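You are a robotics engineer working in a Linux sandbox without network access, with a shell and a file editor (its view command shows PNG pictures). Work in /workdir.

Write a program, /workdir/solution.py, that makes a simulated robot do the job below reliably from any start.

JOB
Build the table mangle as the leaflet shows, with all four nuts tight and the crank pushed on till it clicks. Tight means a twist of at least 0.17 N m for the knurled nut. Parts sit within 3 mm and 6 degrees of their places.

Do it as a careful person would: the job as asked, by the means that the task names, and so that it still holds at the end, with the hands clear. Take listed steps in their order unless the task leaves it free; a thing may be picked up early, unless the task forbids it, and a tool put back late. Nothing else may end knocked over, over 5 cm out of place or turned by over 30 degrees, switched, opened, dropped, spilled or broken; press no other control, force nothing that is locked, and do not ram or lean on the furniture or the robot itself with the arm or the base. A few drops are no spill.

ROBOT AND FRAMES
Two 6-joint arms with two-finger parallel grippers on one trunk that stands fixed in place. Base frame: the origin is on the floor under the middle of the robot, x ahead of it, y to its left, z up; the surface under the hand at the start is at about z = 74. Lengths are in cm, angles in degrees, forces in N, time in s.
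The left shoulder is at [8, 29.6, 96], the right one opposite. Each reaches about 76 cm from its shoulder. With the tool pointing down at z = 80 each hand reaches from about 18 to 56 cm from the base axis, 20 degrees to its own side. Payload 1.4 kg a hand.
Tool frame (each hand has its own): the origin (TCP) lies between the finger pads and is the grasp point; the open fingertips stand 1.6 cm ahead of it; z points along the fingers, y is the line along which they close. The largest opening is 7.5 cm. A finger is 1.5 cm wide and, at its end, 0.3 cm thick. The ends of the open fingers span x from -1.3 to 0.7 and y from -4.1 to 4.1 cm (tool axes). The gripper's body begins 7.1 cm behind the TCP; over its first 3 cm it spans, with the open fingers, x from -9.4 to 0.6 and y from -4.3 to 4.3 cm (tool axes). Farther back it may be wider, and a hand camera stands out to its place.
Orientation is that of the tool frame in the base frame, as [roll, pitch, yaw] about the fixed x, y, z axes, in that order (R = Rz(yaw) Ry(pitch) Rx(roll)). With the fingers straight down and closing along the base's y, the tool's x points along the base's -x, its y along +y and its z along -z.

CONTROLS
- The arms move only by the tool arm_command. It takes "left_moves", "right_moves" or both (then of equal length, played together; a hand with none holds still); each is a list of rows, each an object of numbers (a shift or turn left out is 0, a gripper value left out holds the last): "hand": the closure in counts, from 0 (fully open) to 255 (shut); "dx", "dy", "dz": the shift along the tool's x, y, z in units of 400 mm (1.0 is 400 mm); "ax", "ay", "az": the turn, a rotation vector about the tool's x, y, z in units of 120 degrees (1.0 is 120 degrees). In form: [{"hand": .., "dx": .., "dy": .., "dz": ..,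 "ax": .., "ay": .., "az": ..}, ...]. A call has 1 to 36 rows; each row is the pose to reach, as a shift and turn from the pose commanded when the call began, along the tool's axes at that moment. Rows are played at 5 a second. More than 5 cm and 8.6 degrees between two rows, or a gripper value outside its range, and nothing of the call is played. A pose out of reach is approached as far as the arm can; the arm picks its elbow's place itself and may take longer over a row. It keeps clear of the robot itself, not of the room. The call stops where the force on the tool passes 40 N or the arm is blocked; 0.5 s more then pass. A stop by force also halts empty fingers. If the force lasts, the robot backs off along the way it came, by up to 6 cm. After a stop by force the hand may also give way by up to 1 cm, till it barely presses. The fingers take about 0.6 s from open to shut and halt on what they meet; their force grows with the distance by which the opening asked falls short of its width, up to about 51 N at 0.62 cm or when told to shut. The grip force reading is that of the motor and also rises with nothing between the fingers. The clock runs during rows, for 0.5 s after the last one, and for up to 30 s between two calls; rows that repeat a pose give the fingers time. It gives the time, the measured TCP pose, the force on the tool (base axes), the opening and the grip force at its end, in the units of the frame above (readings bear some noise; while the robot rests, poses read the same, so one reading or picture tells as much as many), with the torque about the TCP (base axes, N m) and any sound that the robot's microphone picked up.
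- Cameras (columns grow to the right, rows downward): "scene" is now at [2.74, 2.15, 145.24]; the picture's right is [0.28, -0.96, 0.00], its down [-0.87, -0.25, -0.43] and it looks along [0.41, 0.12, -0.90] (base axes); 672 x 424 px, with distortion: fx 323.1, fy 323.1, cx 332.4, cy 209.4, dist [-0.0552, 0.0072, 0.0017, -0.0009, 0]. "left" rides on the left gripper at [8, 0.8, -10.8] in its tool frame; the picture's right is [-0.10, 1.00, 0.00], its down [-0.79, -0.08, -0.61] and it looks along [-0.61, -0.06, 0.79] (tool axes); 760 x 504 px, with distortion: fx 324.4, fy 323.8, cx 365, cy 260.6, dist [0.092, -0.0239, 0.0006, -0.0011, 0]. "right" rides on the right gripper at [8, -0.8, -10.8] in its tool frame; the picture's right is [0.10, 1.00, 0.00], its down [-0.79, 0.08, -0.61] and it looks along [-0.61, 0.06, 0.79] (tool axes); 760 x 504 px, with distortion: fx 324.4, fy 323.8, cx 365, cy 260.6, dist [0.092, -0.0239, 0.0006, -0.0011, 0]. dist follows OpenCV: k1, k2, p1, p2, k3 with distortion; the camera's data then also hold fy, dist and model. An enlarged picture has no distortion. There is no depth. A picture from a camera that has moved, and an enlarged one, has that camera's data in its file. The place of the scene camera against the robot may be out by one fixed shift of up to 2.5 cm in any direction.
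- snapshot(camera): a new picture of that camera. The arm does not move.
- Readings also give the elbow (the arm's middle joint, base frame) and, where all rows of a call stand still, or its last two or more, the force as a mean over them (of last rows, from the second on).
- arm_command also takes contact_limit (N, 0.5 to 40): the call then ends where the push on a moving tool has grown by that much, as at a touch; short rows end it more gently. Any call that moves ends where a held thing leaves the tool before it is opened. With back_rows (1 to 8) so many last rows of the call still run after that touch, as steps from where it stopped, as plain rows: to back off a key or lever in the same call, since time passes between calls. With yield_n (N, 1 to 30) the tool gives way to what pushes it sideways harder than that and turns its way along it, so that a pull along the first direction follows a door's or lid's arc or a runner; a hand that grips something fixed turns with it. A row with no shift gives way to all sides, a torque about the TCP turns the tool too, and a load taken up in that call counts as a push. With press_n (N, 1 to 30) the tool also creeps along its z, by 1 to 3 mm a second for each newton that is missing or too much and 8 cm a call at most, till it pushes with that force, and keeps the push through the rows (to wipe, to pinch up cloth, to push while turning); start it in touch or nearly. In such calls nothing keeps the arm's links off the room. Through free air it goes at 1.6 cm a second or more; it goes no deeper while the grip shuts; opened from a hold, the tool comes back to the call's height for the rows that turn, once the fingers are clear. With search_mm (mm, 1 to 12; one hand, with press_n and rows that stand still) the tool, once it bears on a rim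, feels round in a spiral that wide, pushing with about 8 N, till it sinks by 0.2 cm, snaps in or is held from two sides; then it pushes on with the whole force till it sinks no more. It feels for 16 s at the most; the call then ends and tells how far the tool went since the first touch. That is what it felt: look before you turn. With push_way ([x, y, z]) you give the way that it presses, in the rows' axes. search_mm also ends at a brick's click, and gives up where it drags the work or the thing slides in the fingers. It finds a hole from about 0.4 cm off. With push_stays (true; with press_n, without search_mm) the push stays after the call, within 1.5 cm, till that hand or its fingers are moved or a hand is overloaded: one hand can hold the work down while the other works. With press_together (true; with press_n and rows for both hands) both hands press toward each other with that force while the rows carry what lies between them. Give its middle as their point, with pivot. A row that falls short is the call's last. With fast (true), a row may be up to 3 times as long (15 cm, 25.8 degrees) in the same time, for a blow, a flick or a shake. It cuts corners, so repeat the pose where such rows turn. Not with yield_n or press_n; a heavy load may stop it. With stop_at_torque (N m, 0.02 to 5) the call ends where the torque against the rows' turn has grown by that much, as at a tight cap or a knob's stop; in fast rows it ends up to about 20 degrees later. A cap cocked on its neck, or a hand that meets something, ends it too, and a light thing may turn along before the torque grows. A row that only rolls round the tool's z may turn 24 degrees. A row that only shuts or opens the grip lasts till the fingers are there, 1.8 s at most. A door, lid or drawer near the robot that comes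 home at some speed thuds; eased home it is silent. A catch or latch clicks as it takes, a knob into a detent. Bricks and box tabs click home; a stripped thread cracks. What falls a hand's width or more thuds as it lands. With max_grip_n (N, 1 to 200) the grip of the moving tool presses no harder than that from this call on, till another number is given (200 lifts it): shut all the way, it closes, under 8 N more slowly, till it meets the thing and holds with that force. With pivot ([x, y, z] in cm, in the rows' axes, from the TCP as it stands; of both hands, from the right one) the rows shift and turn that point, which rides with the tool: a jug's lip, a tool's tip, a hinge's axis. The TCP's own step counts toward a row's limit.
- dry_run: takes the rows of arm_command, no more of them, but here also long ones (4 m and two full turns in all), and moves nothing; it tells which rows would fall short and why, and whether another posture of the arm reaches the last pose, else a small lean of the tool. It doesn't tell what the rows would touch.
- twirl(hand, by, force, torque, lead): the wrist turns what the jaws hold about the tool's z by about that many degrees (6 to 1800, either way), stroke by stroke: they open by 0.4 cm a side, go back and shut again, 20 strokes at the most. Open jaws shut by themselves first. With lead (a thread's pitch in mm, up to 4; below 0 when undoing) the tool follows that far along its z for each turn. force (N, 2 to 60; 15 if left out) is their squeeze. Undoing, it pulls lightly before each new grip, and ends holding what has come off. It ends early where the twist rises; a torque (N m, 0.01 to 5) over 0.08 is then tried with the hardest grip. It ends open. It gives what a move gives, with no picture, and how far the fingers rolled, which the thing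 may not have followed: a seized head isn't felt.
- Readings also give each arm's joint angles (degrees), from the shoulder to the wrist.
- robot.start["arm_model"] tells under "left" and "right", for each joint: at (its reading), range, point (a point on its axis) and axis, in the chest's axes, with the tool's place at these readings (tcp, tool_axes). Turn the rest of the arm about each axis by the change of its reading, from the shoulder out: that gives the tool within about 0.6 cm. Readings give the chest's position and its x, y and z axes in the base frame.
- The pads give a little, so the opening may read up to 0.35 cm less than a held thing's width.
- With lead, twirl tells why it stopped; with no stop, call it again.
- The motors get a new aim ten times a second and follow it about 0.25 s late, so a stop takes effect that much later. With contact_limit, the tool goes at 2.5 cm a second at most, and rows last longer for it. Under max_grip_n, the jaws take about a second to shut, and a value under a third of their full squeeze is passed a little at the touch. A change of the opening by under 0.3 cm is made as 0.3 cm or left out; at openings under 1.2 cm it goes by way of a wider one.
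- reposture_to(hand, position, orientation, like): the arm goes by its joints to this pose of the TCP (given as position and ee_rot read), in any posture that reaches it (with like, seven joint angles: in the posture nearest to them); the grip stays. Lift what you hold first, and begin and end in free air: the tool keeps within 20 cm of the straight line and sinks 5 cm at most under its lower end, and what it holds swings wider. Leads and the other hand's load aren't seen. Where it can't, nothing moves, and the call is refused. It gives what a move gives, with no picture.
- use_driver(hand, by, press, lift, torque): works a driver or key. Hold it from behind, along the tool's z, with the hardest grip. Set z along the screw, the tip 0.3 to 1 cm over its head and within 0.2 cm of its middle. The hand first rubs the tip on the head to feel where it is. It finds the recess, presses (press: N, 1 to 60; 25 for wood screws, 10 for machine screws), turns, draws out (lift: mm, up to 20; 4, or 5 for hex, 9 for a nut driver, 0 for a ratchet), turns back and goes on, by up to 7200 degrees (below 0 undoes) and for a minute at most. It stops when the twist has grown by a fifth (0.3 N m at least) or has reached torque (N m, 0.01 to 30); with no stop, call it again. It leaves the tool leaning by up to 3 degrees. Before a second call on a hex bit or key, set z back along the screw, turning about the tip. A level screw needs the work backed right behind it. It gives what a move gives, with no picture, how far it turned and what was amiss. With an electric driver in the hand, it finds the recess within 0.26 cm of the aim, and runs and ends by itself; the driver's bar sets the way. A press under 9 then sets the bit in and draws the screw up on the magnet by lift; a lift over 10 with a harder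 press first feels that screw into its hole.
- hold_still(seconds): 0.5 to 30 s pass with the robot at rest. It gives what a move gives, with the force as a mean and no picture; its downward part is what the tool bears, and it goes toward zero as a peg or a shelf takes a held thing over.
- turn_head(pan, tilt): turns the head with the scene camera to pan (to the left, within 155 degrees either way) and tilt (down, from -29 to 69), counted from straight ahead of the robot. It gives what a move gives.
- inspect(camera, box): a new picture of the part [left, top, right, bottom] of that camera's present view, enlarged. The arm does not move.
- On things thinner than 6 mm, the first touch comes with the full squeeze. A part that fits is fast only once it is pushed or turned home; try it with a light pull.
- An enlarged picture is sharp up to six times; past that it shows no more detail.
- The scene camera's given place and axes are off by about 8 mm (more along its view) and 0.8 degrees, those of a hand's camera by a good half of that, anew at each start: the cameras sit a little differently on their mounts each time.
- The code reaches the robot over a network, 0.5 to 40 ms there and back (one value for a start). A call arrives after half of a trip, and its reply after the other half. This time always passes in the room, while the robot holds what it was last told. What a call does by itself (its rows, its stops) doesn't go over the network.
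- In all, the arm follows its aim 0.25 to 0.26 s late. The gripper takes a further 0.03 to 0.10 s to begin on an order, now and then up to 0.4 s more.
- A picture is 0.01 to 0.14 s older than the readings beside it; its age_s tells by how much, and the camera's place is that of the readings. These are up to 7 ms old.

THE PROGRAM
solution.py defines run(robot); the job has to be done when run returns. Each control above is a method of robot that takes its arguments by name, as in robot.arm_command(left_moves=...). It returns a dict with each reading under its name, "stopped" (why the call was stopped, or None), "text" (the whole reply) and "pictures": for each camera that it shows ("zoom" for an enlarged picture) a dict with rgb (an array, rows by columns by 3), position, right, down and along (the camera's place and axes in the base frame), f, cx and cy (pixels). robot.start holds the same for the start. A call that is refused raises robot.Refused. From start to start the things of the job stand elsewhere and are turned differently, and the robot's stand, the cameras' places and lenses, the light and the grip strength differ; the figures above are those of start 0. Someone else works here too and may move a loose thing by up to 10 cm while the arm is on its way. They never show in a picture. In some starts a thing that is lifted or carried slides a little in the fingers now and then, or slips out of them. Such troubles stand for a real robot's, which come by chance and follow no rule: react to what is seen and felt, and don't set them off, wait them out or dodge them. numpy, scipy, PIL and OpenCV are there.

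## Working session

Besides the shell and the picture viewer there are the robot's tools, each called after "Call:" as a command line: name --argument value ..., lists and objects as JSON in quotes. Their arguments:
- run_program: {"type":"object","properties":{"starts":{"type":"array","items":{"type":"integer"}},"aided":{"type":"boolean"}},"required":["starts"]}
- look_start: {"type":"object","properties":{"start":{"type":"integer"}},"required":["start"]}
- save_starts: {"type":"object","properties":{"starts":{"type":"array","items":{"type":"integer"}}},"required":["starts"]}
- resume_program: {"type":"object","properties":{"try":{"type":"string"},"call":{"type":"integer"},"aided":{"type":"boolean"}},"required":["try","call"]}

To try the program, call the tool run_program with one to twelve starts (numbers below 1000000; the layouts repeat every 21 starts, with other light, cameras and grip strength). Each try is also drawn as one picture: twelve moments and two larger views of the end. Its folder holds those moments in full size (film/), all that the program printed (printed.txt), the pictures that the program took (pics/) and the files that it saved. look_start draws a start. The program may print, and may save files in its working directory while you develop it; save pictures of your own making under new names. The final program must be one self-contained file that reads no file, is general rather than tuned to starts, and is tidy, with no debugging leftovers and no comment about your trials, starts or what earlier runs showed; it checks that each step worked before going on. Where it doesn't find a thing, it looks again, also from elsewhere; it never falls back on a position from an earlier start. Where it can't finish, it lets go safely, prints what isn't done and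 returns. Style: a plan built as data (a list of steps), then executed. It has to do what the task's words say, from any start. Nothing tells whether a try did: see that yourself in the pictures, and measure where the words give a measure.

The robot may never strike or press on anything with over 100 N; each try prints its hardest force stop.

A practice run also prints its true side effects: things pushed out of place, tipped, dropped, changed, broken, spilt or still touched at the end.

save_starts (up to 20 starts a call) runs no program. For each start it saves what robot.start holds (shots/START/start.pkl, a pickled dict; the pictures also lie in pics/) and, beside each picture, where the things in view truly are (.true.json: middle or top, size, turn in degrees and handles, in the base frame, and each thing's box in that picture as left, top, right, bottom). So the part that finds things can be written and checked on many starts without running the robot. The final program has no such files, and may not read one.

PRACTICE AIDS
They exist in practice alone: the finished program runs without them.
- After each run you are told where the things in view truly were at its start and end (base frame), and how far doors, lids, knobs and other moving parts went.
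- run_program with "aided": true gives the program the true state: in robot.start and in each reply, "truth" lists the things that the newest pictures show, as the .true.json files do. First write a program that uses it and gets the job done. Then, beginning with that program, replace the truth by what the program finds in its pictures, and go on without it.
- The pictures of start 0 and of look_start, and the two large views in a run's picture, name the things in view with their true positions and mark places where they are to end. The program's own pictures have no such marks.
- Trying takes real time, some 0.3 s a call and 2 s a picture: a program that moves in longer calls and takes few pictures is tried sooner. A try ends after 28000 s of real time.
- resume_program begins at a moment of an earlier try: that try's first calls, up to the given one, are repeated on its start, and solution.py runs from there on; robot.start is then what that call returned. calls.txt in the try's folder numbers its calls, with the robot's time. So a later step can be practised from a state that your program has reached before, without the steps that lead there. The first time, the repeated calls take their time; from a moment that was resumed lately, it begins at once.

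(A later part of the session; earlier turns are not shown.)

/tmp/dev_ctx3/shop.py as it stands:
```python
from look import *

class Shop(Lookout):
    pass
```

```bash
cd /workdir/dev; cat look.py
```

```text
from find import *

# ---------------------------------------------------------------- looking round

SCENE_TILES = [[x, y, x + 240, y + 151] for y in (0, 136, 273) for x in (0, 216, 432)]
LANDMARKS = (FRAME, BOARD, RAIL, PEG_BOARD, TOP_ROLLER, DRIVE_ROLLER)
LARGE = (RAIL, DRIVE_ROLLER, TOP_ROLLER, BOARD, PEG_BOARD, PAN, CRANK)
UNKNOWN_TABLE = Shape([box(16, 100, -70, 110, TABLE, TABLE + STUD_TOP + 1)])


class Lookout(Stock):
    """The robot's cameras and the arms that carry them."""

    def __init__(self, robot):
        super().__init__()
        self.robot, self.rng = robot, np.random.default_rng(1)
        self.left, self.right = self.arms = Arm(robot, 'left'), Arm(robot, 'right')
        self.left.other, self.right.other = self.right, self.left
        self.scene = self.scene_tint = self.last_place = None
        self.scene_fix, self.sightings = np.eye(4), []

    def relief(self, *without):
        if not self.things:
            return Relief([(UNKNOWN_TABLE, np.eye(4))])
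        out = list(without) + [arm.held for arm in self.arms]
        return Relief([(t.shape, t.T) for t in self.things if t not in out])

    def carry(self, T):
        super().carry(T)
        self.scene_fix = T @ self.scene_fix
        self.sightings = [(arm, q, T @ seen, root) for arm, q, seen, root in self.sightings]

    def park(self, arm, swing=115):
        swing *= SIDES[arm.side]
        T = tool(swing, 8, 0, foot(arm.side) + apply(turn_z(swing), (21, 0, 5)))
        if gap(arm.T, T)[0] > 3:
            arm.travel(T, self.relief())

    def go(self, arm, T, opening=None, relief=None):
        """Takes an arm to a pose, with the other one out of its way."""
        other = arm.other
        if np.linalg.norm(other.balls()[:, None] - np.linspace(foot(arm.side), T[:3, 3], 6), axis=2).min() < 28:
            self.park(other, 45)
        arm.travel(T, relief or self.relief(), opening)

    def scene_view(self, points=None, spare=2.):
        """The whole scene in a sharp picture, or the part of it that shows some points."""
        if points is None:
            self.scene = self.robot.snapshot(camera='scene')['pictures']['scene']
            view = stitch(self.scene, [self.robot.inspect(camera='scene', box=b)['pictures']['zoom'] for b in SCENE_TILES])
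        else:
            area = picture_box(self.scene, apply(inv(self.scene_fix @ View(self.scene).T), points), spare)
            view = View(self.robot.inspect(camera='scene', box=area)['pictures']['zoom'])
        view.T, view.cover = self.scene_fix @ view.T, [(ROBOT_BODY, np.eye(4), 0.5)] + self.left.bulk() + self.right.bulk()
        return view

    def scan(self, view, point, tint, *without, detail=22.):
        """Makes a view of the table near a point ready for a search for unknown things."""
        steps = np.arange(-1, 1, 0.02) * 0.6 * view.size[0] / view.f * np.linalg.norm(view.T[:3, 3] - point)
        region = np.array([(point[0] + a, point[1] + b, TABLE) for a in steps for b in steps])
        scan = Scan(view.shrunk(detail * np.linalg.norm(view.T[:3, 3] - point) / view.f), region, tint)
        self.screen(scan, *without)
        return scan

    def map_table(self):
        """Finds the table and the large things on it with the scene camera."""
        for arm in self.arms:
            self.park(arm)
        ahead = heading(self.robot.start['pictures']['scene']['along'])
        for pan in (ahead, 20., 45., -5.):
            self.robot.turn_head(pan=float(pan), tilt=58.)
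            view = self.scene_view()
            view.cover, self.things = [], []
            scan = Scan(view, TABLE_MIDDLE)
            self.outline, self.scene_tint = scan.table(), scan.white[1:]
            for kind in (FRAME, LEAFLET, BOARD, PEG_BOARD, RAIL):
                self.find_large(scan, kind, 1.5)
            if self.of_kind(FRAME):
                break
        else:
            self.things = []
            raise Trouble('the frame is not to be seen')
        for _ in range(2):
            T = true_level(view, self.things) @ inv(view.T)
            self.carry(T)
            view.T = T @ view.T
        self.things, scan = [], Scan(view, TABLE_MIDDLE)
        for kind in (FRAME, LEAFLET):
            self.find_large(scan, kind)
        shown = scan.table()
        scan.keep_to(shown)
        self.outline = cv2.boxPoints(cv2.minAreaRect(shown)).astype(float)
        for kind in LARGE:
            self.find_large(scan, kind)
        trace('map', *[t.kind.name for t in self.things], view=view, items=[(t.shape, t.T) for t in self.things])  #DEV
        if not self.of_kind(FRAME):
            self.things = []
            raise Trouble('the frame is not to be seen')

    def take_in(self, scan, enlarge, farthest):
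        """Adds the missing things that a scan shows, and notes the bare table in it."""
        for kind in self.missing(LARGE):
            self.find_large(scan, kind, 0.3)
        self.find_small(scan, enlarge)
        low, high = scan.view.project(self.grid), scan.view.project(self.grid + (0, 0, 2))
        self.seen |= (scan.view.inside(low, 8) & scan.view.inside(high, 8) & ~lookup(scan.hidden, low) &
                      (np.linalg.norm(self.grid - scan.eye, axis=-1) < farthest))
        trace('missing', *[k.name for k in self.missing()], view=scan.view, items=[(t.shape, t.T) for t in self.things])  #DEV

    def survey(self):
        """Checks the map against the scene camera and looks for what is missing."""
        for arm in self.arms:
            self.park(arm)
        view = self.scene_view()
        scan = Scan(view, TABLE_MIDDLE, self.scene_tint)
        self.screen(scan)
        scan.keep_to(self.outline)
        self.take_in(scan, lambda point: self.scan(self.scene_view(point[None]), point, self.scene_tint), 150)

    def viewpoints(self, arm, points, near, far, margin=3., n=4000):
        """Reachable tool poses from which the camera sees most of some points, with their joint angles."""
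        u, middle = self.rng.uniform, points.mean(0)
        outward = heading(middle - foot(arm.side))
        R = (spin(2, np.radians(outward + u(-115, 115, n))) @ spin(1, np.radians(u(-42, 25, n))) @
             spin(0, np.radians(u(-25, 25, n))) @ TOOL_DOWN[:3, :3])
        aim = apply(arm.mount, unit(np.c_[u(-0.3, 0.3, n), u(-0.3, 0.5, n), np.ones(n)]) * u(near, far, (n, 1)))
        T = np.tile(np.eye(4), (n, 1, 1))
        T[:, :3, :3], T[:, :3, 3] = R, middle - (R @ aim[..., None])[..., 0]
        q, room = arm.joints(T)
        T, q = T[room > 5], q[room > 5]
        ok = arm.free(q, self.relief(), FULL_OPENING, margin, shy=False)
        T, q = T[ok][:300], q[ok][:300]
        camera = View(arm.camera, arm.mount)
        uv = camera.pixels(apply(inv(T @ arm.mount), points))
        seen = camera.inside(uv, 15) & (lookup(camera.mask(hand(FULL_OPENING)[0], np.eye(4)), uv) == 0)
        eyes = np.repeat((T @ arm.mount)[:, :3, 3], len(points), 0)
        for shape, U in [(ROBOT_BODY, np.eye(4))] + [(t.shape, t.T) for t in self.things if not t.kind.small]:
            if shape.distance(apply(inv(U), points)).mean() > 0.3:
                X = apply(inv(U), np.tile(points, (len(T), 1)))
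                seen &= ~shape.blocks(X, apply(inv(U), eyes), 0.2).reshape(seen.shape)
        share = seen.mean(1)
        ok = (share > 0.85 * share.max(initial=0)) & (share > 0.2)
        return T[ok], q[ok]

    def visit(self, points, near, far, arms=None):
        """Brings a hand's camera to where it looks down on some points. Returns the arm, or None."""
        middle = points.mean(0)
        for arm in arms or sorted(self.arms, key=lambda a: np.linalg.norm(middle - foot(a.side)) - 8 * (a is self.left)):
            for stretch in (1, 1.6):
                T, q = self.viewpoints(arm, points, near, far * stretch) if arm.held is None else ([], [])
                if len(T):
                    rays = (T @ arm.mount)[:, :3, 3] - middle
                    cost = (np.abs(unit(rays)[:, 2] - 0.82) * 200 + np.linalg.norm(rays, axis=1) * 2 +
                            np.abs(q - arm.q)[:, 3:].max(1) / 4)
                    self.go(arm, T[np.argmin(cost)], FULL_OPENING)
                    return arm
        return None

    def sweep(self, kinds, near=None, looks=10):
        """Looks with the hands' cameras at the unseen parts of the table till some kinds are all found."""
        reach = np.min([np.linalg.norm((self.grid - foot(side))[..., :2], axis=-1) for side in SIDES], 0)
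        open_ = (inset(self.outline, self.grid) > -3) & (reach < 70) & (self.relief().under(self.grid, 0.6) < TABLE + 1.3)
        for _ in range(looks):
            wanted = self.missing(kinds)
            unseen = open_ & ~self.seen
            if not wanted or not unseen.any():
                break
            likely = [near] if near is not None else [t.centre for t in self.things if t.kind.small == wanted[0].small]
            distance = np.linalg.norm(self.grid[:, :, None, :2] - np.array(likely + [foot('left')])[:, :2], axis=-1)
            weight = unseen * (0.02 + np.exp(-distance[..., :max(1, len(likely))].min(-1) / (8 if wanted[0].small else 25)))
            weight = cv2.GaussianBlur(weight, (0, 0), 3 if wanted[0].small else 6) * unseen
            middle = self.grid.reshape(-1, 3)[np.argmax(weight)]
            patch = unseen & (np.linalg.norm(self.grid - middle, axis=-1) < 10)
            points = self.grid[patch][::max(1, patch.sum() // 25)] + (0, 0, 1)
            open_ &= np.linalg.norm(self.grid - middle, axis=-1) > 5
            arm = self.visit(points, 22, 30)
            if arm:
                view = arm.look(points, 5 if wanted[0].small else 14)
                self.take_in(self.scan(view, middle, arm.tint, detail=13),
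                             lambda point: self.scan(arm.look(point[None], 3.5), point, arm.tint), 50)

    def sight(self, arm, thing, spread):
        """Finds a landmark although the camera may point some degrees wrong, and learns the arm's errors from it."""
        view = arm.look(apply(thing.T, thing.shape.corners), 1 + spread / 2)
        eye = shift(*view.T[:3, 3])
        grid = np.arange(-spread, spread + 0.1, 1.5)
        starts = [eye @ pose(rot(view.T[:3, :3] @ np.radians([a, b, 0]))) @ inv(eye) @ thing.T for a in grid for b in grid]
        score, T, information = best_fit([view], thing.shape, starts, stiffness(2, 3), 0.45, self.cover(thing))
        trace('sight', arm.side, thing.kind.name, score, gap(T, thing.T), view=view, items=[(thing.shape, T)])  #DEV
        if score < 0.42:
            return False
        A = adjoint(inv(view.tool) @ T)
        doubt = A @ (np.linalg.inv(information) + np.linalg.inv(stiffness(0.12, 0.25))) @ A.T
        root = np.linalg.cholesky(np.linalg.inv(doubt + np.linalg.inv(stiffness(0.08, 0.2)))).T
        self.sightings.append((arm, view.q, thing.T @ inv(T) @ view.tool, root))
        if arm.tint is None:
            arm.tint = Scan(view, table_grid(0.5).reshape(-1, 3)).white[1:]
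        self.carry(fit_errors(self.arms, self.sightings))
        return True

    def calibrate(self, arm, count):
        """Looks at landmarks from poses spread over the arm's reach."""
        marks = [t for t in self.of_kind(*LANDMARKS) if np.linalg.norm((t.centre - foot(arm.side))[:2]) < 62 or t is self.frame]
        for _ in range(count + 4):
            known = [s[1] for s in self.sightings if s[0] is arm]
            if len(known) >= count:
                break
            options = []
            for thing in [self.frame] if len(known) < 2 else self.rng.permutation(marks)[:3]:
                skin = apply(thing.T, thing.kind.skin[::len(thing.kind.skin) // 20])
                T, q = self.viewpoints(arm, skin, 20, 34 if known and thing is not self.frame else 55, 3. if known else 7.)
                apart = np.linalg.norm((q[:, None] - np.array(known + [arm.q])) * (2, 1, 1, 1, 1.5, 0.7), axis=2).min(1)
                options += [(a - np.abs(p - arm.q).max() / 5, U, thing) for a, U, p in zip(apart, T, q)]
            if options:
                _, T, thing = max(options, key=lambda o: o[0])
                self.go(arm, T, FULL_OPENING)
                self.sight(arm, thing, 3 if len(known) > 1 else 9)
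        if sum(s[0] is arm for s in self.sightings) < count / 2:
            raise Trouble(f'the {arm.side} camera does not find the things that the scene camera shows')
```

```bash
cd /workdir/dev; cat shop.py
```

```text
from look import *

# ---------------------------------------------------------------- taking and putting

UP = np.array([0., 0, 1])
REGRIP_COST, TIPPED_COST, SHUNNED_COST = 6., 1.5, 4.
LIFTING = np.array([shift(z=height) for height in (0, 1.5, 3.5, 6)])


def lean_of(T):
    """How far tools lean forward about their closing line."""
    return np.degrees(np.arctan2(-T[..., 2, 0], -T[..., 2, 2]))


def off_table(T):
    """Tools turned back into the leans that keep the hand off the table."""
    excess = lean_of(T) - np.clip(lean_of(T), -30, 50)
    out = np.array(T)
    out[..., :3, :3] = T[..., :3, :3] @ spin(1, np.radians(excess))
    return out, np.abs(excess)


def over(T, height):
    """The tool's pose above a grip, in the plane of the pads."""
    return shift(*unit(UP - T[2, 1] * T[:3, 1]) * height) @ T


def between_pads(in_hand, grip):
    """The nearest pose in the hand that the pads allow: that of the grip but for a slide and a swing."""
    return twist(untwist(in_hand @ grip) * (1, 0, 1, 0, 1, 0)) @ inv(grip)


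class Station:
    """A pose of a part, and what each turn and grip costs each arm there; infinite where it cannot be used."""

    def __init__(self, kind, T, arms, relief, motions=LIFTING, spare=None, loose=True, cost=0.):
        self.kind, self.T, self.arms, self.relief = kind, T, arms, relief
        self.openings = np.minimum(FULL_OPENING, kind.widths + (spare or kind.spare))
        tools = T @ kind.turns[:, None] @ kind.grips
        tools, self.tipped = off_table(tools) if loose else (tools, np.zeros(tools.shape[:2]))
        roll, lean = np.abs(tools[..., 2, 1]), np.abs(lean_of(tools))
        self.usable = (self.tipped < (20 if kind.small else 3)) & (roll < 0.55) & (lean < 51)
        self.paths = motions[:, None] @ tools[self.usable]
        self.paths[..., 2, 3] += self.tipped[self.usable] / 50
        base = (cost + kind.costs / 2 + (lean / 25) ** 2 + 8 * roll + TIPPED_COST * (self.tipped > 3))[self.usable]
        self.costs, self.checked = np.full((len(arms),) + roll.shape, np.inf), [False] * len(arms)
        for costs, arm in zip(self.costs, arms):
            room = arm.joints(self.paths[[0, *range(3, len(motions))]])[1].min(0, initial=99)
            shunned = sum(np.linalg.norm((self.paths[0] - U)[:, :3] * (7, 7, 7, 1), axis=(1, 2)) < 4 for U in arm.shunned)
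            cramped = (0.25 if loose else 0.7) * np.maximum(0, 12 - room)
            costs[self.usable] = np.where(room > 2.5, base + cramped + SHUNNED_COST * shunned, np.inf)

    def check(self, k):
        """Rules out the grips with which an arm would touch something."""
        arm, costs = self.arms[k], self.costs[k][self.usable]
        openings = np.broadcast_to(self.openings, self.usable.shape)[self.usable]
        for opening in np.unique(openings):
            index = np.nonzero(np.isfinite(costs) & (openings == opening))[0]
            q = arm.joints(self.paths[:, index])[0]
            for margin, cost in ((0., np.inf), (0.15, 0.5), (0.4, 0.3)):
                costs[index[~arm.free(q, self.relief, opening, margin, shy=False).all(0)]] += cost
        self.costs[k][self.usable], self.checked[k] = costs, True

    def taking(self):
        return np.where(self.tipped > 3, np.inf, self.costs)


def cheapest(stations, extra=0.):
    """The station, and the numbers of the arm, the turn and the grip, that cost least."""
    while True:
        station = min(stations, key=lambda s: (s.costs + extra).min())
        k, turn, g = np.unravel_index(np.argmin(station.costs + extra), station.costs.shape)
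        if not np.isfinite((station.costs + extra)[k, turn, g]):
            raise NoGrip(f'no pose of the hand suits the {station.kind.name}')
        if station.checked[k]:
            return station, k, turn, g
        station.check(k)


def cheapest_legs(start, stops, goals):
    """Carries (arm's number, grip, from, to) from the start to one of the goals, by way of at most three stops."""
    while True:
        layers, totals = [[start]], []
        lying, back = np.zeros(1), []
        for _ in range(4 if stops else 1):
            held = lying[:, None, None] + np.array([s.taking().min(1) for s in layers[-1]])
            done = held.min(0) + np.array([s.costs.min(1) for s in goals])
            totals.append((done.min(), len(layers), np.unravel_index(np.argmin(done), done.shape)))
            back.append(held.argmin(0))
            if stops:
                put = (held.min(0) + np.array([s.costs.min(1) for s in stops])).reshape(len(stops), -1)
                lying = put.min(1) + REGRIP_COST
                back.append(np.array(np.unravel_index(put.argmin(1), held.shape[1:])).T)
                layers.append(stops)
        total, count, (index, k, g) = min(totals, key=lambda t: t[0])
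        if not np.isfinite(total):
            return None, total
        legs, end = [], goals[index]
        for n in reversed(range(count)):
            index = back[2 * n][k, g]
            legs.insert(0, (k, g, layers[n][index], end))
            if n:
                end, (k, g) = stops[index], back[2 * n - 1][index]
        unchecked = [(s, k) for k, _, *ends in legs for s in ends if not s.checked[k]]
        if not unchecked:
            return legs, total
        unchecked[0][0].check(unchecked[0][1])


class Shop(Lookout):
    """Takes things up and puts them down."""

    def pictured(self, arm, thing, spare):
        return arm.look(apply(thing.T, thing.shape.corners), spare)

    def refine(self, thing, views, spread):
        """Brings the pose of a thing that lies still up to date."""
        steps = np.arange(-2, 3) * spread / 2
        hold = stiffness((spread, spread, 0.2), (1.2, 1.2, 8 * spread + 1), pose(thing.T[:3, :3].T, thing.shape.centre))
        starts = [shift(a, b) @ thing.T for a in steps for b in steps] if spread > 0.3 else [thing.T]
        score, T, _ = best_fit(views, thing.shape, starts, hold, max(0.1, spread / 3), self.cover(thing), 4, 0.04)
        trace('refine', thing.kind.name, score, T[:3, 3] - thing.T[:3, 3], gap(T, thing.T)[1], view=views[0], items=[(thing.shape, T)])  #DEV
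        thing.T = at_height(views[0], thing.shape, T, thing.centre[2]) if thing.kind is SPRING else T
        return score

    def lose(self, thing, arm):
        """Strikes a thing off the map and looks for it from where an arm stands."""
        self.things.remove(thing)
        self.seen &= np.linalg.norm((self.grid - thing.centre)[..., :2], axis=-1) > 14 + thing.shape.radius
        self.last_place = thing.centre
        if thing.kind.small:
            arm.open(FULL_OPENING)
            self.take_in(self.scan(arm.look(), self.ground(thing.centre), arm.tint, detail=13),
                         lambda point: self.scan(arm.look(point[None], 3.5), point, arm.tint), 35)

    def confirm(self, arm, thing):
        """Looks closely at a loose thing. Raises Trouble if it does not lie as the map had it."""
        kind, before = thing.kind, thing.T
        view = self.pictured(arm, thing, 2.5)
        scan = self.scan(view, thing.centre, arm.tint, thing, detail=28 if kind.small else 18)
        if kind.small:
            found = self.identify(scan, kind.paint, thing.centre, 1., 4)
            for point in scan.blobs(kind.paint):
                if 0.8 < np.linalg.norm((point - thing.centre)[:2]) < 3.5 and not (found and found.score > 0.5):
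                    found = max(found, self.identify(scan, kind.paint, point, 1., 4), key=lambda t: t.score if t else 0)
            trace('confirm', kind.name, *([found.kind.name, found.score, likeness(kind, found.T, before)] if found else []))  #DEV
            if found and found.score > 0.25:
                thing.score = found.score
                moved = shift(*found.centre - thing.centre) @ before
                if kind is WOOD and (found.T[:3, 2] @ moved[:3, 2] < -0.5):
                    found.T = found.T @ TURNED_OVER
                if found.kind is not kind or likeness(kind, found.T, moved) > 0.9 or gap(moved, before)[0] > 2:
                    self.things[self.things.index(thing)] = found
                    raise Trouble(f'the {kind.name} lies otherwise than it seemed')
                thing.T = min(found.T @ kind.turns, key=lambda T: gap(T, moved)[1]) if len(kind.turns) < 3 else moved
                self.refine(thing, [view], 0.2)
                if kind is WOOD and seat_misread(view, thing.T):
                    thing.T = thing.T @ TURNED_OVER
                    raise Trouble(f'the seat of the {kind.name} is on its other face')
                return
        else:
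            self.refine(thing, [view], 1.)
            thing.score = scan.agreement(kind, thing.T, 0.07)[0]
            trace('confirm', kind.name, thing.score)  #DEV
            if thing.score > 0.25:
                if likeness(kind, thing.T, before) > 2.5:
                    raise Trouble(f'the {kind.name} has been moved')
                return
        self.lose(thing, arm)
        raise Trouble(f'the {kind.name} is no longer where it was')

    def check_grip(self, arm):
        """Raises Trouble if the held thing has left the fingers."""
        if arm['width'] < arm.width - 0.6:
            thing, arm.held = arm.held, None
            thing.T = arm.T @ arm.in_hand
            self.lose(thing, arm)
            raise Trouble(f'the {thing.kind.name} has slipped out of the fingers')

    def take(self, arm, thing, grip, width):
        """Grips a thing after looking at it again, and lifts it."""
        kind = thing.kind
        self.go(arm, over(thing.T @ grip, 6), width + kind.spare)
        self.confirm(arm, thing)
        arm.reach(over(thing.T @ grip, 2.2))
        before = thing.T
        if self.refine(thing, [self.pictured(arm, thing, 0.8)], 0.15) < 0.3:
            thing.T = before
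            arm.move(over(arm.aim, 4))
            self.lose(thing, arm)
            raise Trouble(f'the {kind.name} has been moved')
        if not arm.feel(thing.T @ grip) or gap(arm.T, thing.T @ grip)[0] > 0.6:
            arm.shunned.append(thing.T @ grip)
            arm.commanded = arm.measured
            arm.move(over(arm.aim, 6))
            raise Trouble(f'the fingers met something on their way round the {kind.name}')
        arm.close(kind.force)
        trace('gripped', kind.name, arm['width'], arm['finger_force'], untwist(inv(thing.T @ grip) @ arm.T) * UNITS)  #DEV
        if abs(arm['width'] + 0.1 - width) > 0.4:
            arm.open(width + kind.spare)
            arm.move(over(arm.aim, 6))
            raise Trouble(f'the fingers did not close on the {kind.name}')
        arm.held, arm.grip, arm.width, arm.in_hand = thing, grip, arm['width'], between_pads(inv(arm.T) @ thing.T, grip)
        arm.move(over(arm.aim, 4), 1.)
        self.check_grip(arm)

    def hold_of(self, arm, slide, swing):
        """What is known of a held thing's pose: the pads fix it but for a slide and a swing between them."""
        return stiffness((slide, 0.04, slide), (0.6, swing, 0.6), inv(arm.in_hand))

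    def see_held(self, arm, views, slide):
        """Measures how a thing lies in the fingers. Returns whether it was made out."""
        thing, T = arm.held, views[0].tool
        steps = np.arange(-1, 2) if slide > 0.2 else [0]
        swings = np.arange(-2, 3) * 6 * slide if slide > (0.6 if thing.kind is SPRING else 0.2) else [0]
        in_hand = between_pads(arm.in_hand, arm.grip) if slide > 0.2 else arm.in_hand
        starts = [T @ shift(a * slide, 0, b * slide) @ turn_y(c) @ in_hand for a in steps for b in steps for c in swings]
        hold = self.hold_of(arm, slide, 0.3 if thing.kind is SPRING else 20 * slide)
        score, U, _ = best_fit(views, thing.shape, starts, hold, max(0.06, slide / 3), self.cover(thing), 5, 0.035)
        trace('held', thing.kind.name, score, untwist(inv(T) @ U @ arm.grip) * UNITS, view=views[-1], items=[(thing.shape, U), (self.frame.shape, self.frame.T)])  #DEV
        if score < (0.45 if slide < 0.2 else 0.38 if slide < 1 else 0.25):
            return False
        if thing.kind is SPRING:
            U = at_height(views[0], thing.shape, U, apply(T @ arm.in_hand, thing.shape.centre)[2])
        thing.T, arm.in_hand = U, inv(T) @ U
        return True

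    def put(self, arm, T):
        """Sets the held thing down at a pose on the table."""
        thing = arm.held
        for height in (4, 0):
            goals = [off_table(U)[0] for U in (T @ inv(arm.in_hand), *between(T @ inv(arm.in_hand), T @ arm.grip, 9., 5.))]
            goals = [raised(U, height + TABLE + 0.03 - apply(U @ arm.in_hand, thing.shape.corners)[:, 2].min()) for U in goals]
            goal = next((U for U in goals if arm.joints(U)[1] > 1), goals[-1])
            if height:
                self.go(arm, goal)
                self.check_grip(arm)
                thing.T = arm.T @ arm.in_hand
                views = [self.pictured(arm, thing, 2.)]
                any(self.see_held(arm, views, slide) for slide in (0.4, 1.2))
        arm.feel(goal)
        thing.T, arm.held = T, None
        arm.open(arm.width + thing.kind.spare)
        arm.move(over(arm.aim, 6))

    def put_down(self, arm):
        """Sets the held thing down on the nearest bare spot that suits the grip."""
        thing, relief = arm.held, self.relief()
        thing.T = arm.T @ arm.in_hand
        others = np.full((2, 1, len(thing.kind.grips)), np.inf)
        others[self.arms.index(arm), :, np.argmin(np.abs(thing.kind.grips - arm.grip).sum((1, 2)))] = 0
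        stop, _, turn, _ = cheapest([Station(thing.kind, T, self.arms, relief, cost=c) for c, T in self.free_poses(thing)], others)
        self.put(arm, stop.T @ thing.kind.turns[turn])

    def free_poses(self, thing, keep_off=(), count=420):
        """Poses in which a thing could be set down on bare table within reach, each with a cost."""
        kind, relief = thing.kind, Relief([(t.shape, t.T) for t in self.things if t is not thing] + list(keep_off))
        spots = self.grid[inset(self.outline, self.grid) > 3][::2]
        left, right = (np.interp(np.linalg.norm((spots - foot(side))[:, :2], axis=-1), (19, 25, 45, 56), (0, 1, 1, 0))
                       for side in SIDES)
        spots, ease = spots[left + right > 0], (left + right + 6 * left * right)[left + right > 0]
        lying = [turn_z(yaw) @ rest for rest in kind.stands for yaw in kind.yaws(rest, 30)]
        poses = []
        for R in lying:
            points = spots[:, None] + apply(R, kind.skin[::1 + len(kind.skin) // 90]) * (1, 1, 0)
            room = sum((relief.under(points, margin) < TABLE + 0.05).all(1) for margin in (1.4, 3., 5.))
            weight = ease * room ** 2 * (inset(self.outline, points).min(1) > 1.5)
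            for k in np.argsort(self.rng.exponential(size=len(spots)) / (weight + 1e-9))[:min(60, count // len(lying))]:
                if weight[k]:
                    poses.append((0.4 * (3 - room[k]) + np.linalg.norm(spots[k] - thing.centre) / 80, shift(*spots[k]) @ R))
        return poses

    def legs_for(self, things, goals):
        """The thing that is best got to one of some stations, and its carries."""
        starts = [Station(t.kind, t.T, self.arms, self.relief(t)) for t in things]
        ways = [cheapest_legs(start, [], goals) for start in starts]
        for k, (thing, start) in enumerate(zip(things, starts)):
            if min(cost for _, cost in ways) > REGRIP_COST + 1 and np.isfinite(start.taking()).any():
                stops = [Station(thing.kind, T, self.arms, start.relief, cost=c) for c, T in self.free_poses(thing)]
                ways[k] = cheapest_legs(start, stops, goals)
        k = int(np.argmin([cost for _, cost in ways]))
        if ways[k][0] is None:
            raise NoGrip(f'no grip is to be had on the {things[0].kind.name}')
        return things[k], starts[k], *ways[k]

    def bring(self, things, goals):
        """Gets one of some things into a hand with a grip that suits one of some stations, regripping if need be.

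        Returns the arm, the station and the pose that the thing is to have there."""
        kind = things[0].kind
        for _ in range(7):
            thing, start, legs, cost = self.legs_for(things, goals)
            k, g, _, end = legs[0]
            arm, grip, width = self.arms[k], kind.grips[g], kind.widths[g]
            thing.T = thing.T @ kind.turns[np.argmin(start.taking()[k, :, g])]
            T = end.T @ kind.turns[np.argmin(end.costs[k, :, g])]
            trace('legs', kind.name, len(legs), cost, arm.side, 'leans', lean_of(thing.T @ grip), lean_of(T @ grip), thing.centre, T[:3, 3])  #DEV
            self.take(arm, thing, grip, width)
            if len(legs) == 1:
                return arm, end, T
            self.put(arm, T)
            things = [thing]
        raise Trouble(f'the {kind.name} does not come to lie as it should')
```

```bash
cd /workdir/dev; cat move.py
```

```text
from shop import *

# ---------------------------------------------------------------- moving things over the table

GYRATION, FRAME_FRICTION, RUN_UP = 13., 24., 6.
FINGERTIP = np.array([0.25, 0, 1.47])
STRIDES = 2 * np.exp(1j * np.radians(np.arange(0, 360, 15)))
LANE = Shape([box(-16.5, 16.5, -10.5, 10.5, 0, 8)])
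FOOTPRINT = np.vstack([line_of(a, b, 1.6)[1:] for loop in [rounded(14.95, 7.43, 2)[::3]] for a, b in zip(loop, np.roll(loop, 1, 0))] +
                      [[(x, y) for x in (-13.3, -11.7, 11.7, 13.3) for y in (-9.4, 9.4)]]) @ (1, 1j)
HOLDS = np.array([x + 1j * y for x in (CHEEK, -CHEEK) for y in (2.4, -2.4, BOARD_PEG, -BOARD_PEG)])
HOLD_OF_GRIP = np.abs((FRAME.grips[:, :2, 3] @ (1, 1j))[:, None] - HOLDS).argmin(1)
MOVABLE = {RAIL: 1.5, PAN: 2.5, BOARD: 3., CRANK: 4., WOOD: 1., BRASS: 1., SPRING: 1., NUT: 1.}


def dragged(middle, facing, hold, step):
    """The frame after a short drag by one of its points. Places and directions on the table are complex numbers."""
    lever = facing * hold
    turn = np.exp(1j * (step * lever.conj()).imag / (GYRATION ** 2 + np.abs(lever) ** 2))
    return middle + step + lever * (1 - turn), facing * turn


def drag_force(lever, step):
    """The force that makes the frame follow such a drag."""
    spin_rate = (step * lever.conj()).imag / (GYRATION ** 2 + np.abs(lever) ** 2)
    slide = step - 1j * spin_rate * lever
    return FRAME_FRICTION * slide / np.hypot(np.abs(slide), GYRATION * spin_rate)


def frame_pose(middle, facing):
    return on_table([middle.real, middle.imag, np.angle(facing, deg=True)])


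def discomfort(middle, facing):
    """How badly a place of the frame suits the work of the left arm on it."""
    out = middle - foot('left')[:2] @ (1, 1j)
    studs = np.abs(out[..., None] + facing[..., None] * HOLDS[[0, 1, 4, 5]])
    skew = np.abs((facing * out.conj()).real) / np.abs(out)
    return ((np.maximum(0, studs - 40) / 6) ** 2 + (np.maximum(0, 26 - studs) / 3) ** 2).sum(-1) + (np.maximum(0, np.abs(out) - 37) / 3) ** 2 + (skew / 0.45) ** 2


@lru_cache(None)
def frame_grip_table(side):
    """For each hold, distance and heading of the frame, the grips that an arm can take, as bits."""
    distance, angle = np.meshgrid(np.arange(90.), np.radians(np.arange(0, 360, 5)), indexing='ij')
    F = np.tile(np.eye(4), distance.shape + (1, 1))
    F[..., :3, :3], F[..., 0, 3], F[..., 1:3, 3] = spin(2, angle), foot(side)[0] + distance, (foot(side)[1], TABLE)
    table = np.zeros((len(HOLDS),) + distance.shape, np.int64)
    for g, hold in enumerate(HOLD_OF_GRIP):
        table[hold] |= (solve_joints(side, F @ FRAME.grips[g])[1] > 9) << np.sum(HOLD_OF_GRIP[:g] == hold)
    return table


def frame_grips_at(middle, facing, hold):
    """The grips, as bits, that the arms can take on a hold of the frame."""
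    bits = 0
    for side in SIDES:
        out = middle - foot(side)[:2] @ (1, 1j)
        angle = np.round(np.angle(facing / out, deg=True) / 5).astype(int) % 72
        bits = bits << 30 | frame_grip_table(side)[hold, np.minimum(89, np.round(np.abs(out)).astype(int)), angle]
    return bits


def fingertip_poses(points, directions, rng):
    """Tool poses with the shut fingertips at some points and along some directions, rolled at random."""
    z = unit(directions)
    x = unit(np.cross(z, rng.normal(size=z.shape)))
    T = np.tile(np.eye(4), (len(z), 1, 1))
    T[:, :3, :3] = np.stack([x, np.cross(z, x), z], -1)
    T[:, :3, 3] = points - T[:, :3, :3] @ FINGERTIP
    return T


class Drag:
    """A straight pull on a hold of the frame, with the places that the frame passes."""

    def __init__(self, middle, facing, hold, way, count):
        self.hold, self.way, self.step, self.places = hold, way, STRIDES[way], [(middle, facing)]
        for _ in range(count):
            self.places.append(dragged(*self.places[-1], HOLDS[hold], self.step))
        self.poses = np.array([frame_pose(*place) for place in self.places])


class Mover(Shop):
    """Drags the frame, and whatever else is out of reach, to where the hands can work."""

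    def see_frame(self, views, spread):
        """Brings the frame's pose up to date as a hand's camera sees it."""
        frame, steps = self.frame, np.arange(-1, 2) * spread
        hold = stiffness((spread, spread, 0.1 + spread / 3), (0.2 + spread, 0.2 + spread, 0.2 + 2 * spread), shift(*frame.shape.centre))
        upright = shift(*frame.centre) @ turn_z(level(frame.T)[2]) @ shift(*-frame.shape.centre)
        starts = [upright @ shift(a, b) for a in steps for b in steps] if spread > 0.2 else [frame.T]
        score, T, _ = best_fit(views, frame.shape, starts, hold, max(0.07, spread / 2), self.cover(frame), 3, 0.035)
        trace('frame', score, untwist(inv(frame.T) @ T) * UNITS, view=views[0], items=[(frame.shape, T)])  #DEV
        if score > 0.25:
            self.set_frame(T)
        return score

    def chart(self, things, margin):
        """For each cell of the table, as bits, which of some things lie within a margin; the last bit is for all else."""
        cells = np.stack(np.meshgrid(*map(np.arange, CELLS), indexing='ij'), -1) * CELL + CORNER
        fixed = [(t.shape, t.T) for t in self.things if t not in things and t is not self.frame]
        chart = ((Relief(fixed).under(cells, margin) > TABLE + 0.1) | (inset(self.outline, cells) < margin - 1)) << len(things)
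        for bit, thing in enumerate(things):
            heights = np.zeros(CELLS, np.float32)
            stamp(heights, thing.shape, thing.T)
            chart |= (cv2.dilate(heights, disc(margin / CELL)) > 0) << bit
        return chart

    def frame_ways(self, banned):
        """The best series of drags for the frame, and the things that lie in its way. Some first drags are banned."""
        things = self.of_kind(*MOVABLE)
        prices, hard, soft = [MOVABLE[t.kind] for t in things], self.chart(things, 0.3), self.chart(things, 1.4)

        def met(chart, middle, facing):
            points = middle[..., None] + facing[..., None] * FOOTPRINT
            return np.bitwise_or.reduce(chart[cell_of(np.stack([points.real, points.imag], -1))], -1)

        def price(bits):
            return sum(p * (bits >> bit & 1) for bit, p in enumerate(prices))

        middle, facing = (self.frame.T[:2, [3, 0]].T @ (1, 1j))[:, None]
        hold = np.arange(len(HOLDS))[:, None]
        best, close = (discomfort(middle, facing)[0], [], 0), met(soft, middle, facing) & ~(1 << len(things))
        costs, struck, ways = np.zeros(1), np.zeros(1, int), [[]]
        for depth in range(6):
            m, f, cost, bits = (a[:, None, None] + np.zeros((len(HOLDS), len(STRIDES)), a.dtype) for a in (middle, facing, costs, struck))
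            grips, layers = frame_grips_at(m, f, hold), []
            cost += 0.5 + 0.1 * (np.abs(HOLDS.imag) < 5)[:, None]
            for k in banned * (depth == 0):
                cost[0][k] = np.inf
            for _ in range(11):
                m, f = dragged(m, f, HOLDS[hold], STRIDES)
                grips = grips & frame_grips_at(m, f, hold)
                pushing = np.maximum(0, -(STRIDES / (f * HOLDS[hold].real)).real * CHEEK / 2)
                live = np.nonzero((grips > 0) & np.isfinite(cost))
                touched, near = met(hard, m[live], f[live]), met(soft, m[live], f[live])
                bits, cost, before = bits.copy(), np.full(cost.shape, np.inf), cost[live]
                bits[live] |= touched | near & ~close
                cost[live] = np.where(touched >> len(things), np.inf, before + 0.04 + 0.15 * pushing[live] + 0.6 * (near >> len(things)) + 0.2 * (near & close > 0))
                layers.append((m, f, cost, bits))
            m, f, cost, bits = map(np.array, zip(*layers))
            live = np.nonzero(np.isfinite(cost))
            m, f, cost, bits = m[live], f[live], cost[live], bits[live]
            total = cost + price(bits) + discomfort(m, f)
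            cells = np.c_[m.real / 3, m.imag / 3, np.angle(f) * 6].round()[np.argsort(total)]
            chosen = np.argsort(total)[np.sort(np.unique(cells, axis=0, return_index=True)[1])[:300]]
            if not len(chosen):
                break
            ways = [ways[b] + [(middle[b], facing[b], h, d, n + 1)] for n, b, h, d in np.transpose(live)[chosen]]
            middle, facing, costs, struck = m[chosen], f[chosen], cost[chosen], bits[chosen]
            best = min(best, (total[chosen[0]], ways[0], struck[0]), key=lambda b: b[0])
        trace('ways', best[0], len(best[1]))  #DEV
        return [Drag(*drag) for drag in best[1]], [t for bit, t in enumerate(things) if best[2] >> bit & 1]

    def grip_for(self, drag):
        """The arm and the number of the grip that suit a drag best, or None."""
        options, around, whole = [], self.relief(self.frame), self.relief()
        for arm in self.arms:
            for g in np.nonzero(HOLD_OF_GRIP == drag.hold)[0]:
                tools, opening = drag.poses @ FRAME.grips[g], FRAME.widths[g] + FRAME.spare
                q, room = arm.joints(np.concatenate([tools[[0, -1]] @ shift(z=-RUN_UP), tools]))
                if room.min() > 3 and arm.free(q, around, opening, 0.4, shy=False).all() and arm.free(q[0], whole, opening, shy=False):
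                    options.append((FRAME.costs[g] + 0.3 * max(0, 15 - room.min()), arm, g))
        return min(options, key=lambda o: o[0])[1:] if options else None

    def drag_frame(self, drag, arm, g):
        """Grips the frame and pulls it along."""
        frame, grip, width = self.frame, FRAME.grips[g], FRAME.widths[g]
        self.go(arm, frame.T @ grip @ shift(z=-RUN_UP), width + FRAME.spare)
        self.follow_frame(arm, 0.8)
        arm.reach(frame.T @ grip @ shift(z=-3))
        self.follow_frame(arm, 0.2)
        arrived = arm.feel(frame.T @ grip)
        if arrived:
            arm.close(200)
        trace('frame grip', arm.side, g, arm['width'], untwist(inv(frame.T @ grip) @ arm.T) * UNITS, np.array(arm['wrist_force']))  #DEV
        if arrived and abs(arm['width'] + 0.1 - width) < 0.5:
            start, held = frame.T @ inv(drag.poses[0]), inv(frame.T) @ arm.T
            for (_, facing), T in zip(drag.places, start @ drag.poses):
                force = drag_force(facing * HOLDS[drag.hold], drag.step)
                stopped = arm.push(T @ held, np.array([force.real, force.imag, 0]))
                trace('drag', force.real, force.imag, np.array(arm['wrist_force']), np.array(arm['torque']), arm['width'], (arm.T - T @ held)[:3, 3], rvec(arm.T @ inv(T @ held)) * 57.3, *frame_truth(self, T))  #DEV
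                if stopped or gap(arm.T, T @ held)[0] > 3 or arm['width'] < width - 0.7:
                    break
            for _ in range(2):
                arm.push(arm.T, 0 * UP)
            self.set_frame(on_table(level(arm.T @ inv(held))))
        else:
            arm.commanded = arm.measured
        arm.open(width + FRAME.spare)
        arm.move(arm.aim @ shift(z=-RUN_UP), 1.)
        arm.settle()
        self.follow_frame(arm, 1.5)
        trace('dragged', level(frame.T) - level(drag.poses[-1]), *frame_truth(self, frame.T))  #DEV

    def follow_frame(self, arm, spread):
        if self.see_frame([arm.look()], spread) < 0.3:
            raise Trouble('the frame is not where it was')
        self.set_frame(on_table(level(self.frame.T)) if spread > 1 else self.frame.T)

    def nudge_ways(self, thing):
        """Free straight slides of a thing, those first after which it is best to be gripped."""
        around, points, ways = self.relief(thing), apply(thing.T, thing.kind.skin), []
        for direction in section(circle(1, n=18), 2, 0):
            for length in range(1, 15):
                moved = points + length * direction
                if (around.under(moved, min(1.2, 0.2 * length)) > moved[:, 2] + 0.3).any() or inset(self.outline, moved).min() < min(0, length - 6):
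                    break
                if length in (4, 8, 14):
                    station = Station(thing.kind, shift(*length * direction) @ thing.T, self.arms, around)
                    for k in range(len(self.arms)):
                        station.check(k)
                    distance = min(np.linalg.norm((moved.mean(0) - foot(side))[:2]) for side in SIDES)
                    ways.append((min(station.taking().min(), 9.) + abs(distance - 38) / 4, length * direction))
        return [way for _, way in sorted(ways, key=lambda w: w[0])]

    def hook_for(self, thing, slide, n=60000):
        """The cost, the arm and the tool's pose with which the shut fingertips best slide a thing some way."""
        u, options, direction = self.rng.uniform, [], unit(slide)
        alone, around, whole = Relief([(thing.shape, thing.T)]), self.relief(thing), self.relief()
        across, rim = np.cross(UP, direction), apply(thing.T, thing.kind.skin)
        tips = rim[self.rng.integers(len(rim), size=n)] - direction * u(0.5, 4.5, (n, 1))
        tips[:, 2] = around.under(tips, 0.6) + u(0.35, 1.4, n)
        tips = tips[tips[:, 2] > alone.under(tips, 0.4)]
        for arm in self.arms:
            n, outward = len(tips), np.radians(heading(thing.centre - foot(arm.side)))
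            lean = np.radians(u(0, 68, n))
            swing = outward + u(-1, 1, n) * np.interp(lean, (0.4, 0.9), (np.pi, 0.4))
            T = fingertip_poses(tips, np.c_[np.sin(lean) * np.cos(swing), np.sin(lean) * np.sin(swing), -np.cos(lean)], self.rng)
            T = T[arm.joints(T)[1] > 2][:2500]
            q, room = arm.joints(np.array([T, raised(T, 3), *(shift(*slide * share) @ T for share in (0.5, 1.2))]))
            ok = np.nonzero(room.min(0) > 1.8)[0]
            ok = ok[arm.free(q[0, ok], whole, 0, 0.15, shy=False)]
            ok = ok[arm.free(q[2:, ok], around, 0, 0.1, shy=False).all(0)]
            points = apply(shift(*2 * direction) @ T[ok], hand(0)[1])
            bite = (alone.under(points, 0.1) - points[..., 2]).clip(0) * (hand(0)[1][:, 2] > -2)
            offset = np.abs(((points - rim.mean(0)) @ across * bite).sum(1)) / (bite.sum(1) + 1e-9)
            cost = (5 * offset / thing.shape.radius + 0.5 / (bite.max(1, initial=0) + 1e-9) + 2 * (1 + T[ok, 2, 2]) +
                    0.1 * np.maximum(0, 10 - room[:, ok].min(0)))
            options += [(c, arm, U) for c, U in zip(cost, T[ok]) if c < 8]
        return min(options, key=lambda o: o[0], default=(np.inf, None, None))

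    def nudge(self, thing):
        """Slides a thing that cannot be gripped to a better place with the shut fingertips."""
        options = []
        for rank, slide in enumerate(self.nudge_ways(thing)):
            cost, arm, T = self.hook_for(thing, slide)
            options += [(cost + 0.2 * rank, arm, T, slide)] if arm else []
            if len(options) == 4:
                break
        if not options:
            raise NoGrip(f'the {thing.kind.name} is out of reach')
        cost, arm, T, slide = min(options, key=lambda o: o[0])
        trace('nudge', thing.kind.name, cost, arm.side, slide, T[:3, 3] - thing.centre, T[:3, 2])  #DEV
        hook = inv(thing.T) @ T
        self.go(arm, raised(T, 3), 0.)
        self.confirm(arm, thing)
        T = pose(T, apply(thing.T, hook[:3, 3]))
        T = next(U for U in (shift(*unit(slide) * k) @ T for k in np.arange(0, 3, 0.1)) if arm.joints(raised(U, 2))[1] > 1)
        arm.sag = np.zeros(6)
        arm.reach(raised(T, 1.5))
        if arm.feel(T):
            arm.feel(shift(*slide * 1.15) @ raised(T, 0.1 - min(0.7, apply(T, FINGERTIP)[2] - self.ground(T[:3, 3])[2] - 0.35)), limit=25.)
        trace('nudged', (arm.T - T)[:3, 3], np.array(arm['wrist_force']))  #DEV
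        thing.T = shift(*(arm.T - T)[:2, 3] * 0.85) @ thing.T
        arm.move(raised(arm.T, 5))
        self.lose(thing, arm)

    def fetch(self, things, goals):
        """Like bring, but a thing that no hand can take is nudged."""
        try:
            return self.bring(things, goals)
        except NoGrip:
            self.nudge(things[self.rng.integers(len(things))])
            raise

    def clear_away(self, thing, keep_off):
        """Sets a thing down somewhere off some shapes."""
        relief = self.relief(thing)
        stops = [Station(thing.kind, T, self.arms, relief, cost=c) for c, T in self.free_poses(thing, keep_off)]
        if not stops:
            raise Trouble(f'there is no room to set the {thing.kind.name} aside')
        arm, _, T = self.fetch([thing], stops)
        self.put(arm, T)

    def place_frame(self):
        """Clears the way and drags the frame till it stands where the arms can work on it."""
        banned = []
        for _ in range(40):
            drags, things = self.frame_ways(banned)
            trace('way', [(int(d.hold), int(np.angle(d.step, deg=True)), 2 * len(d.poses) - 2) for d in drags], [t.kind.name for t in things])  #DEV
            if not drags:
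                return
            choice = self.grip_for(drags[0])
            if things:
                self.clear_away(min(things, key=lambda t: t.shape.radius), [(LANE, T) for drag in drags for T in drag.poses[::-2]])
            elif choice:
                self.drag_frame(drags[0], *choice)
            banned = [] if things or choice else banned + [(drags[0].hold, drags[0].way)]
        raise Trouble('the frame does not come to stand within reach')
```

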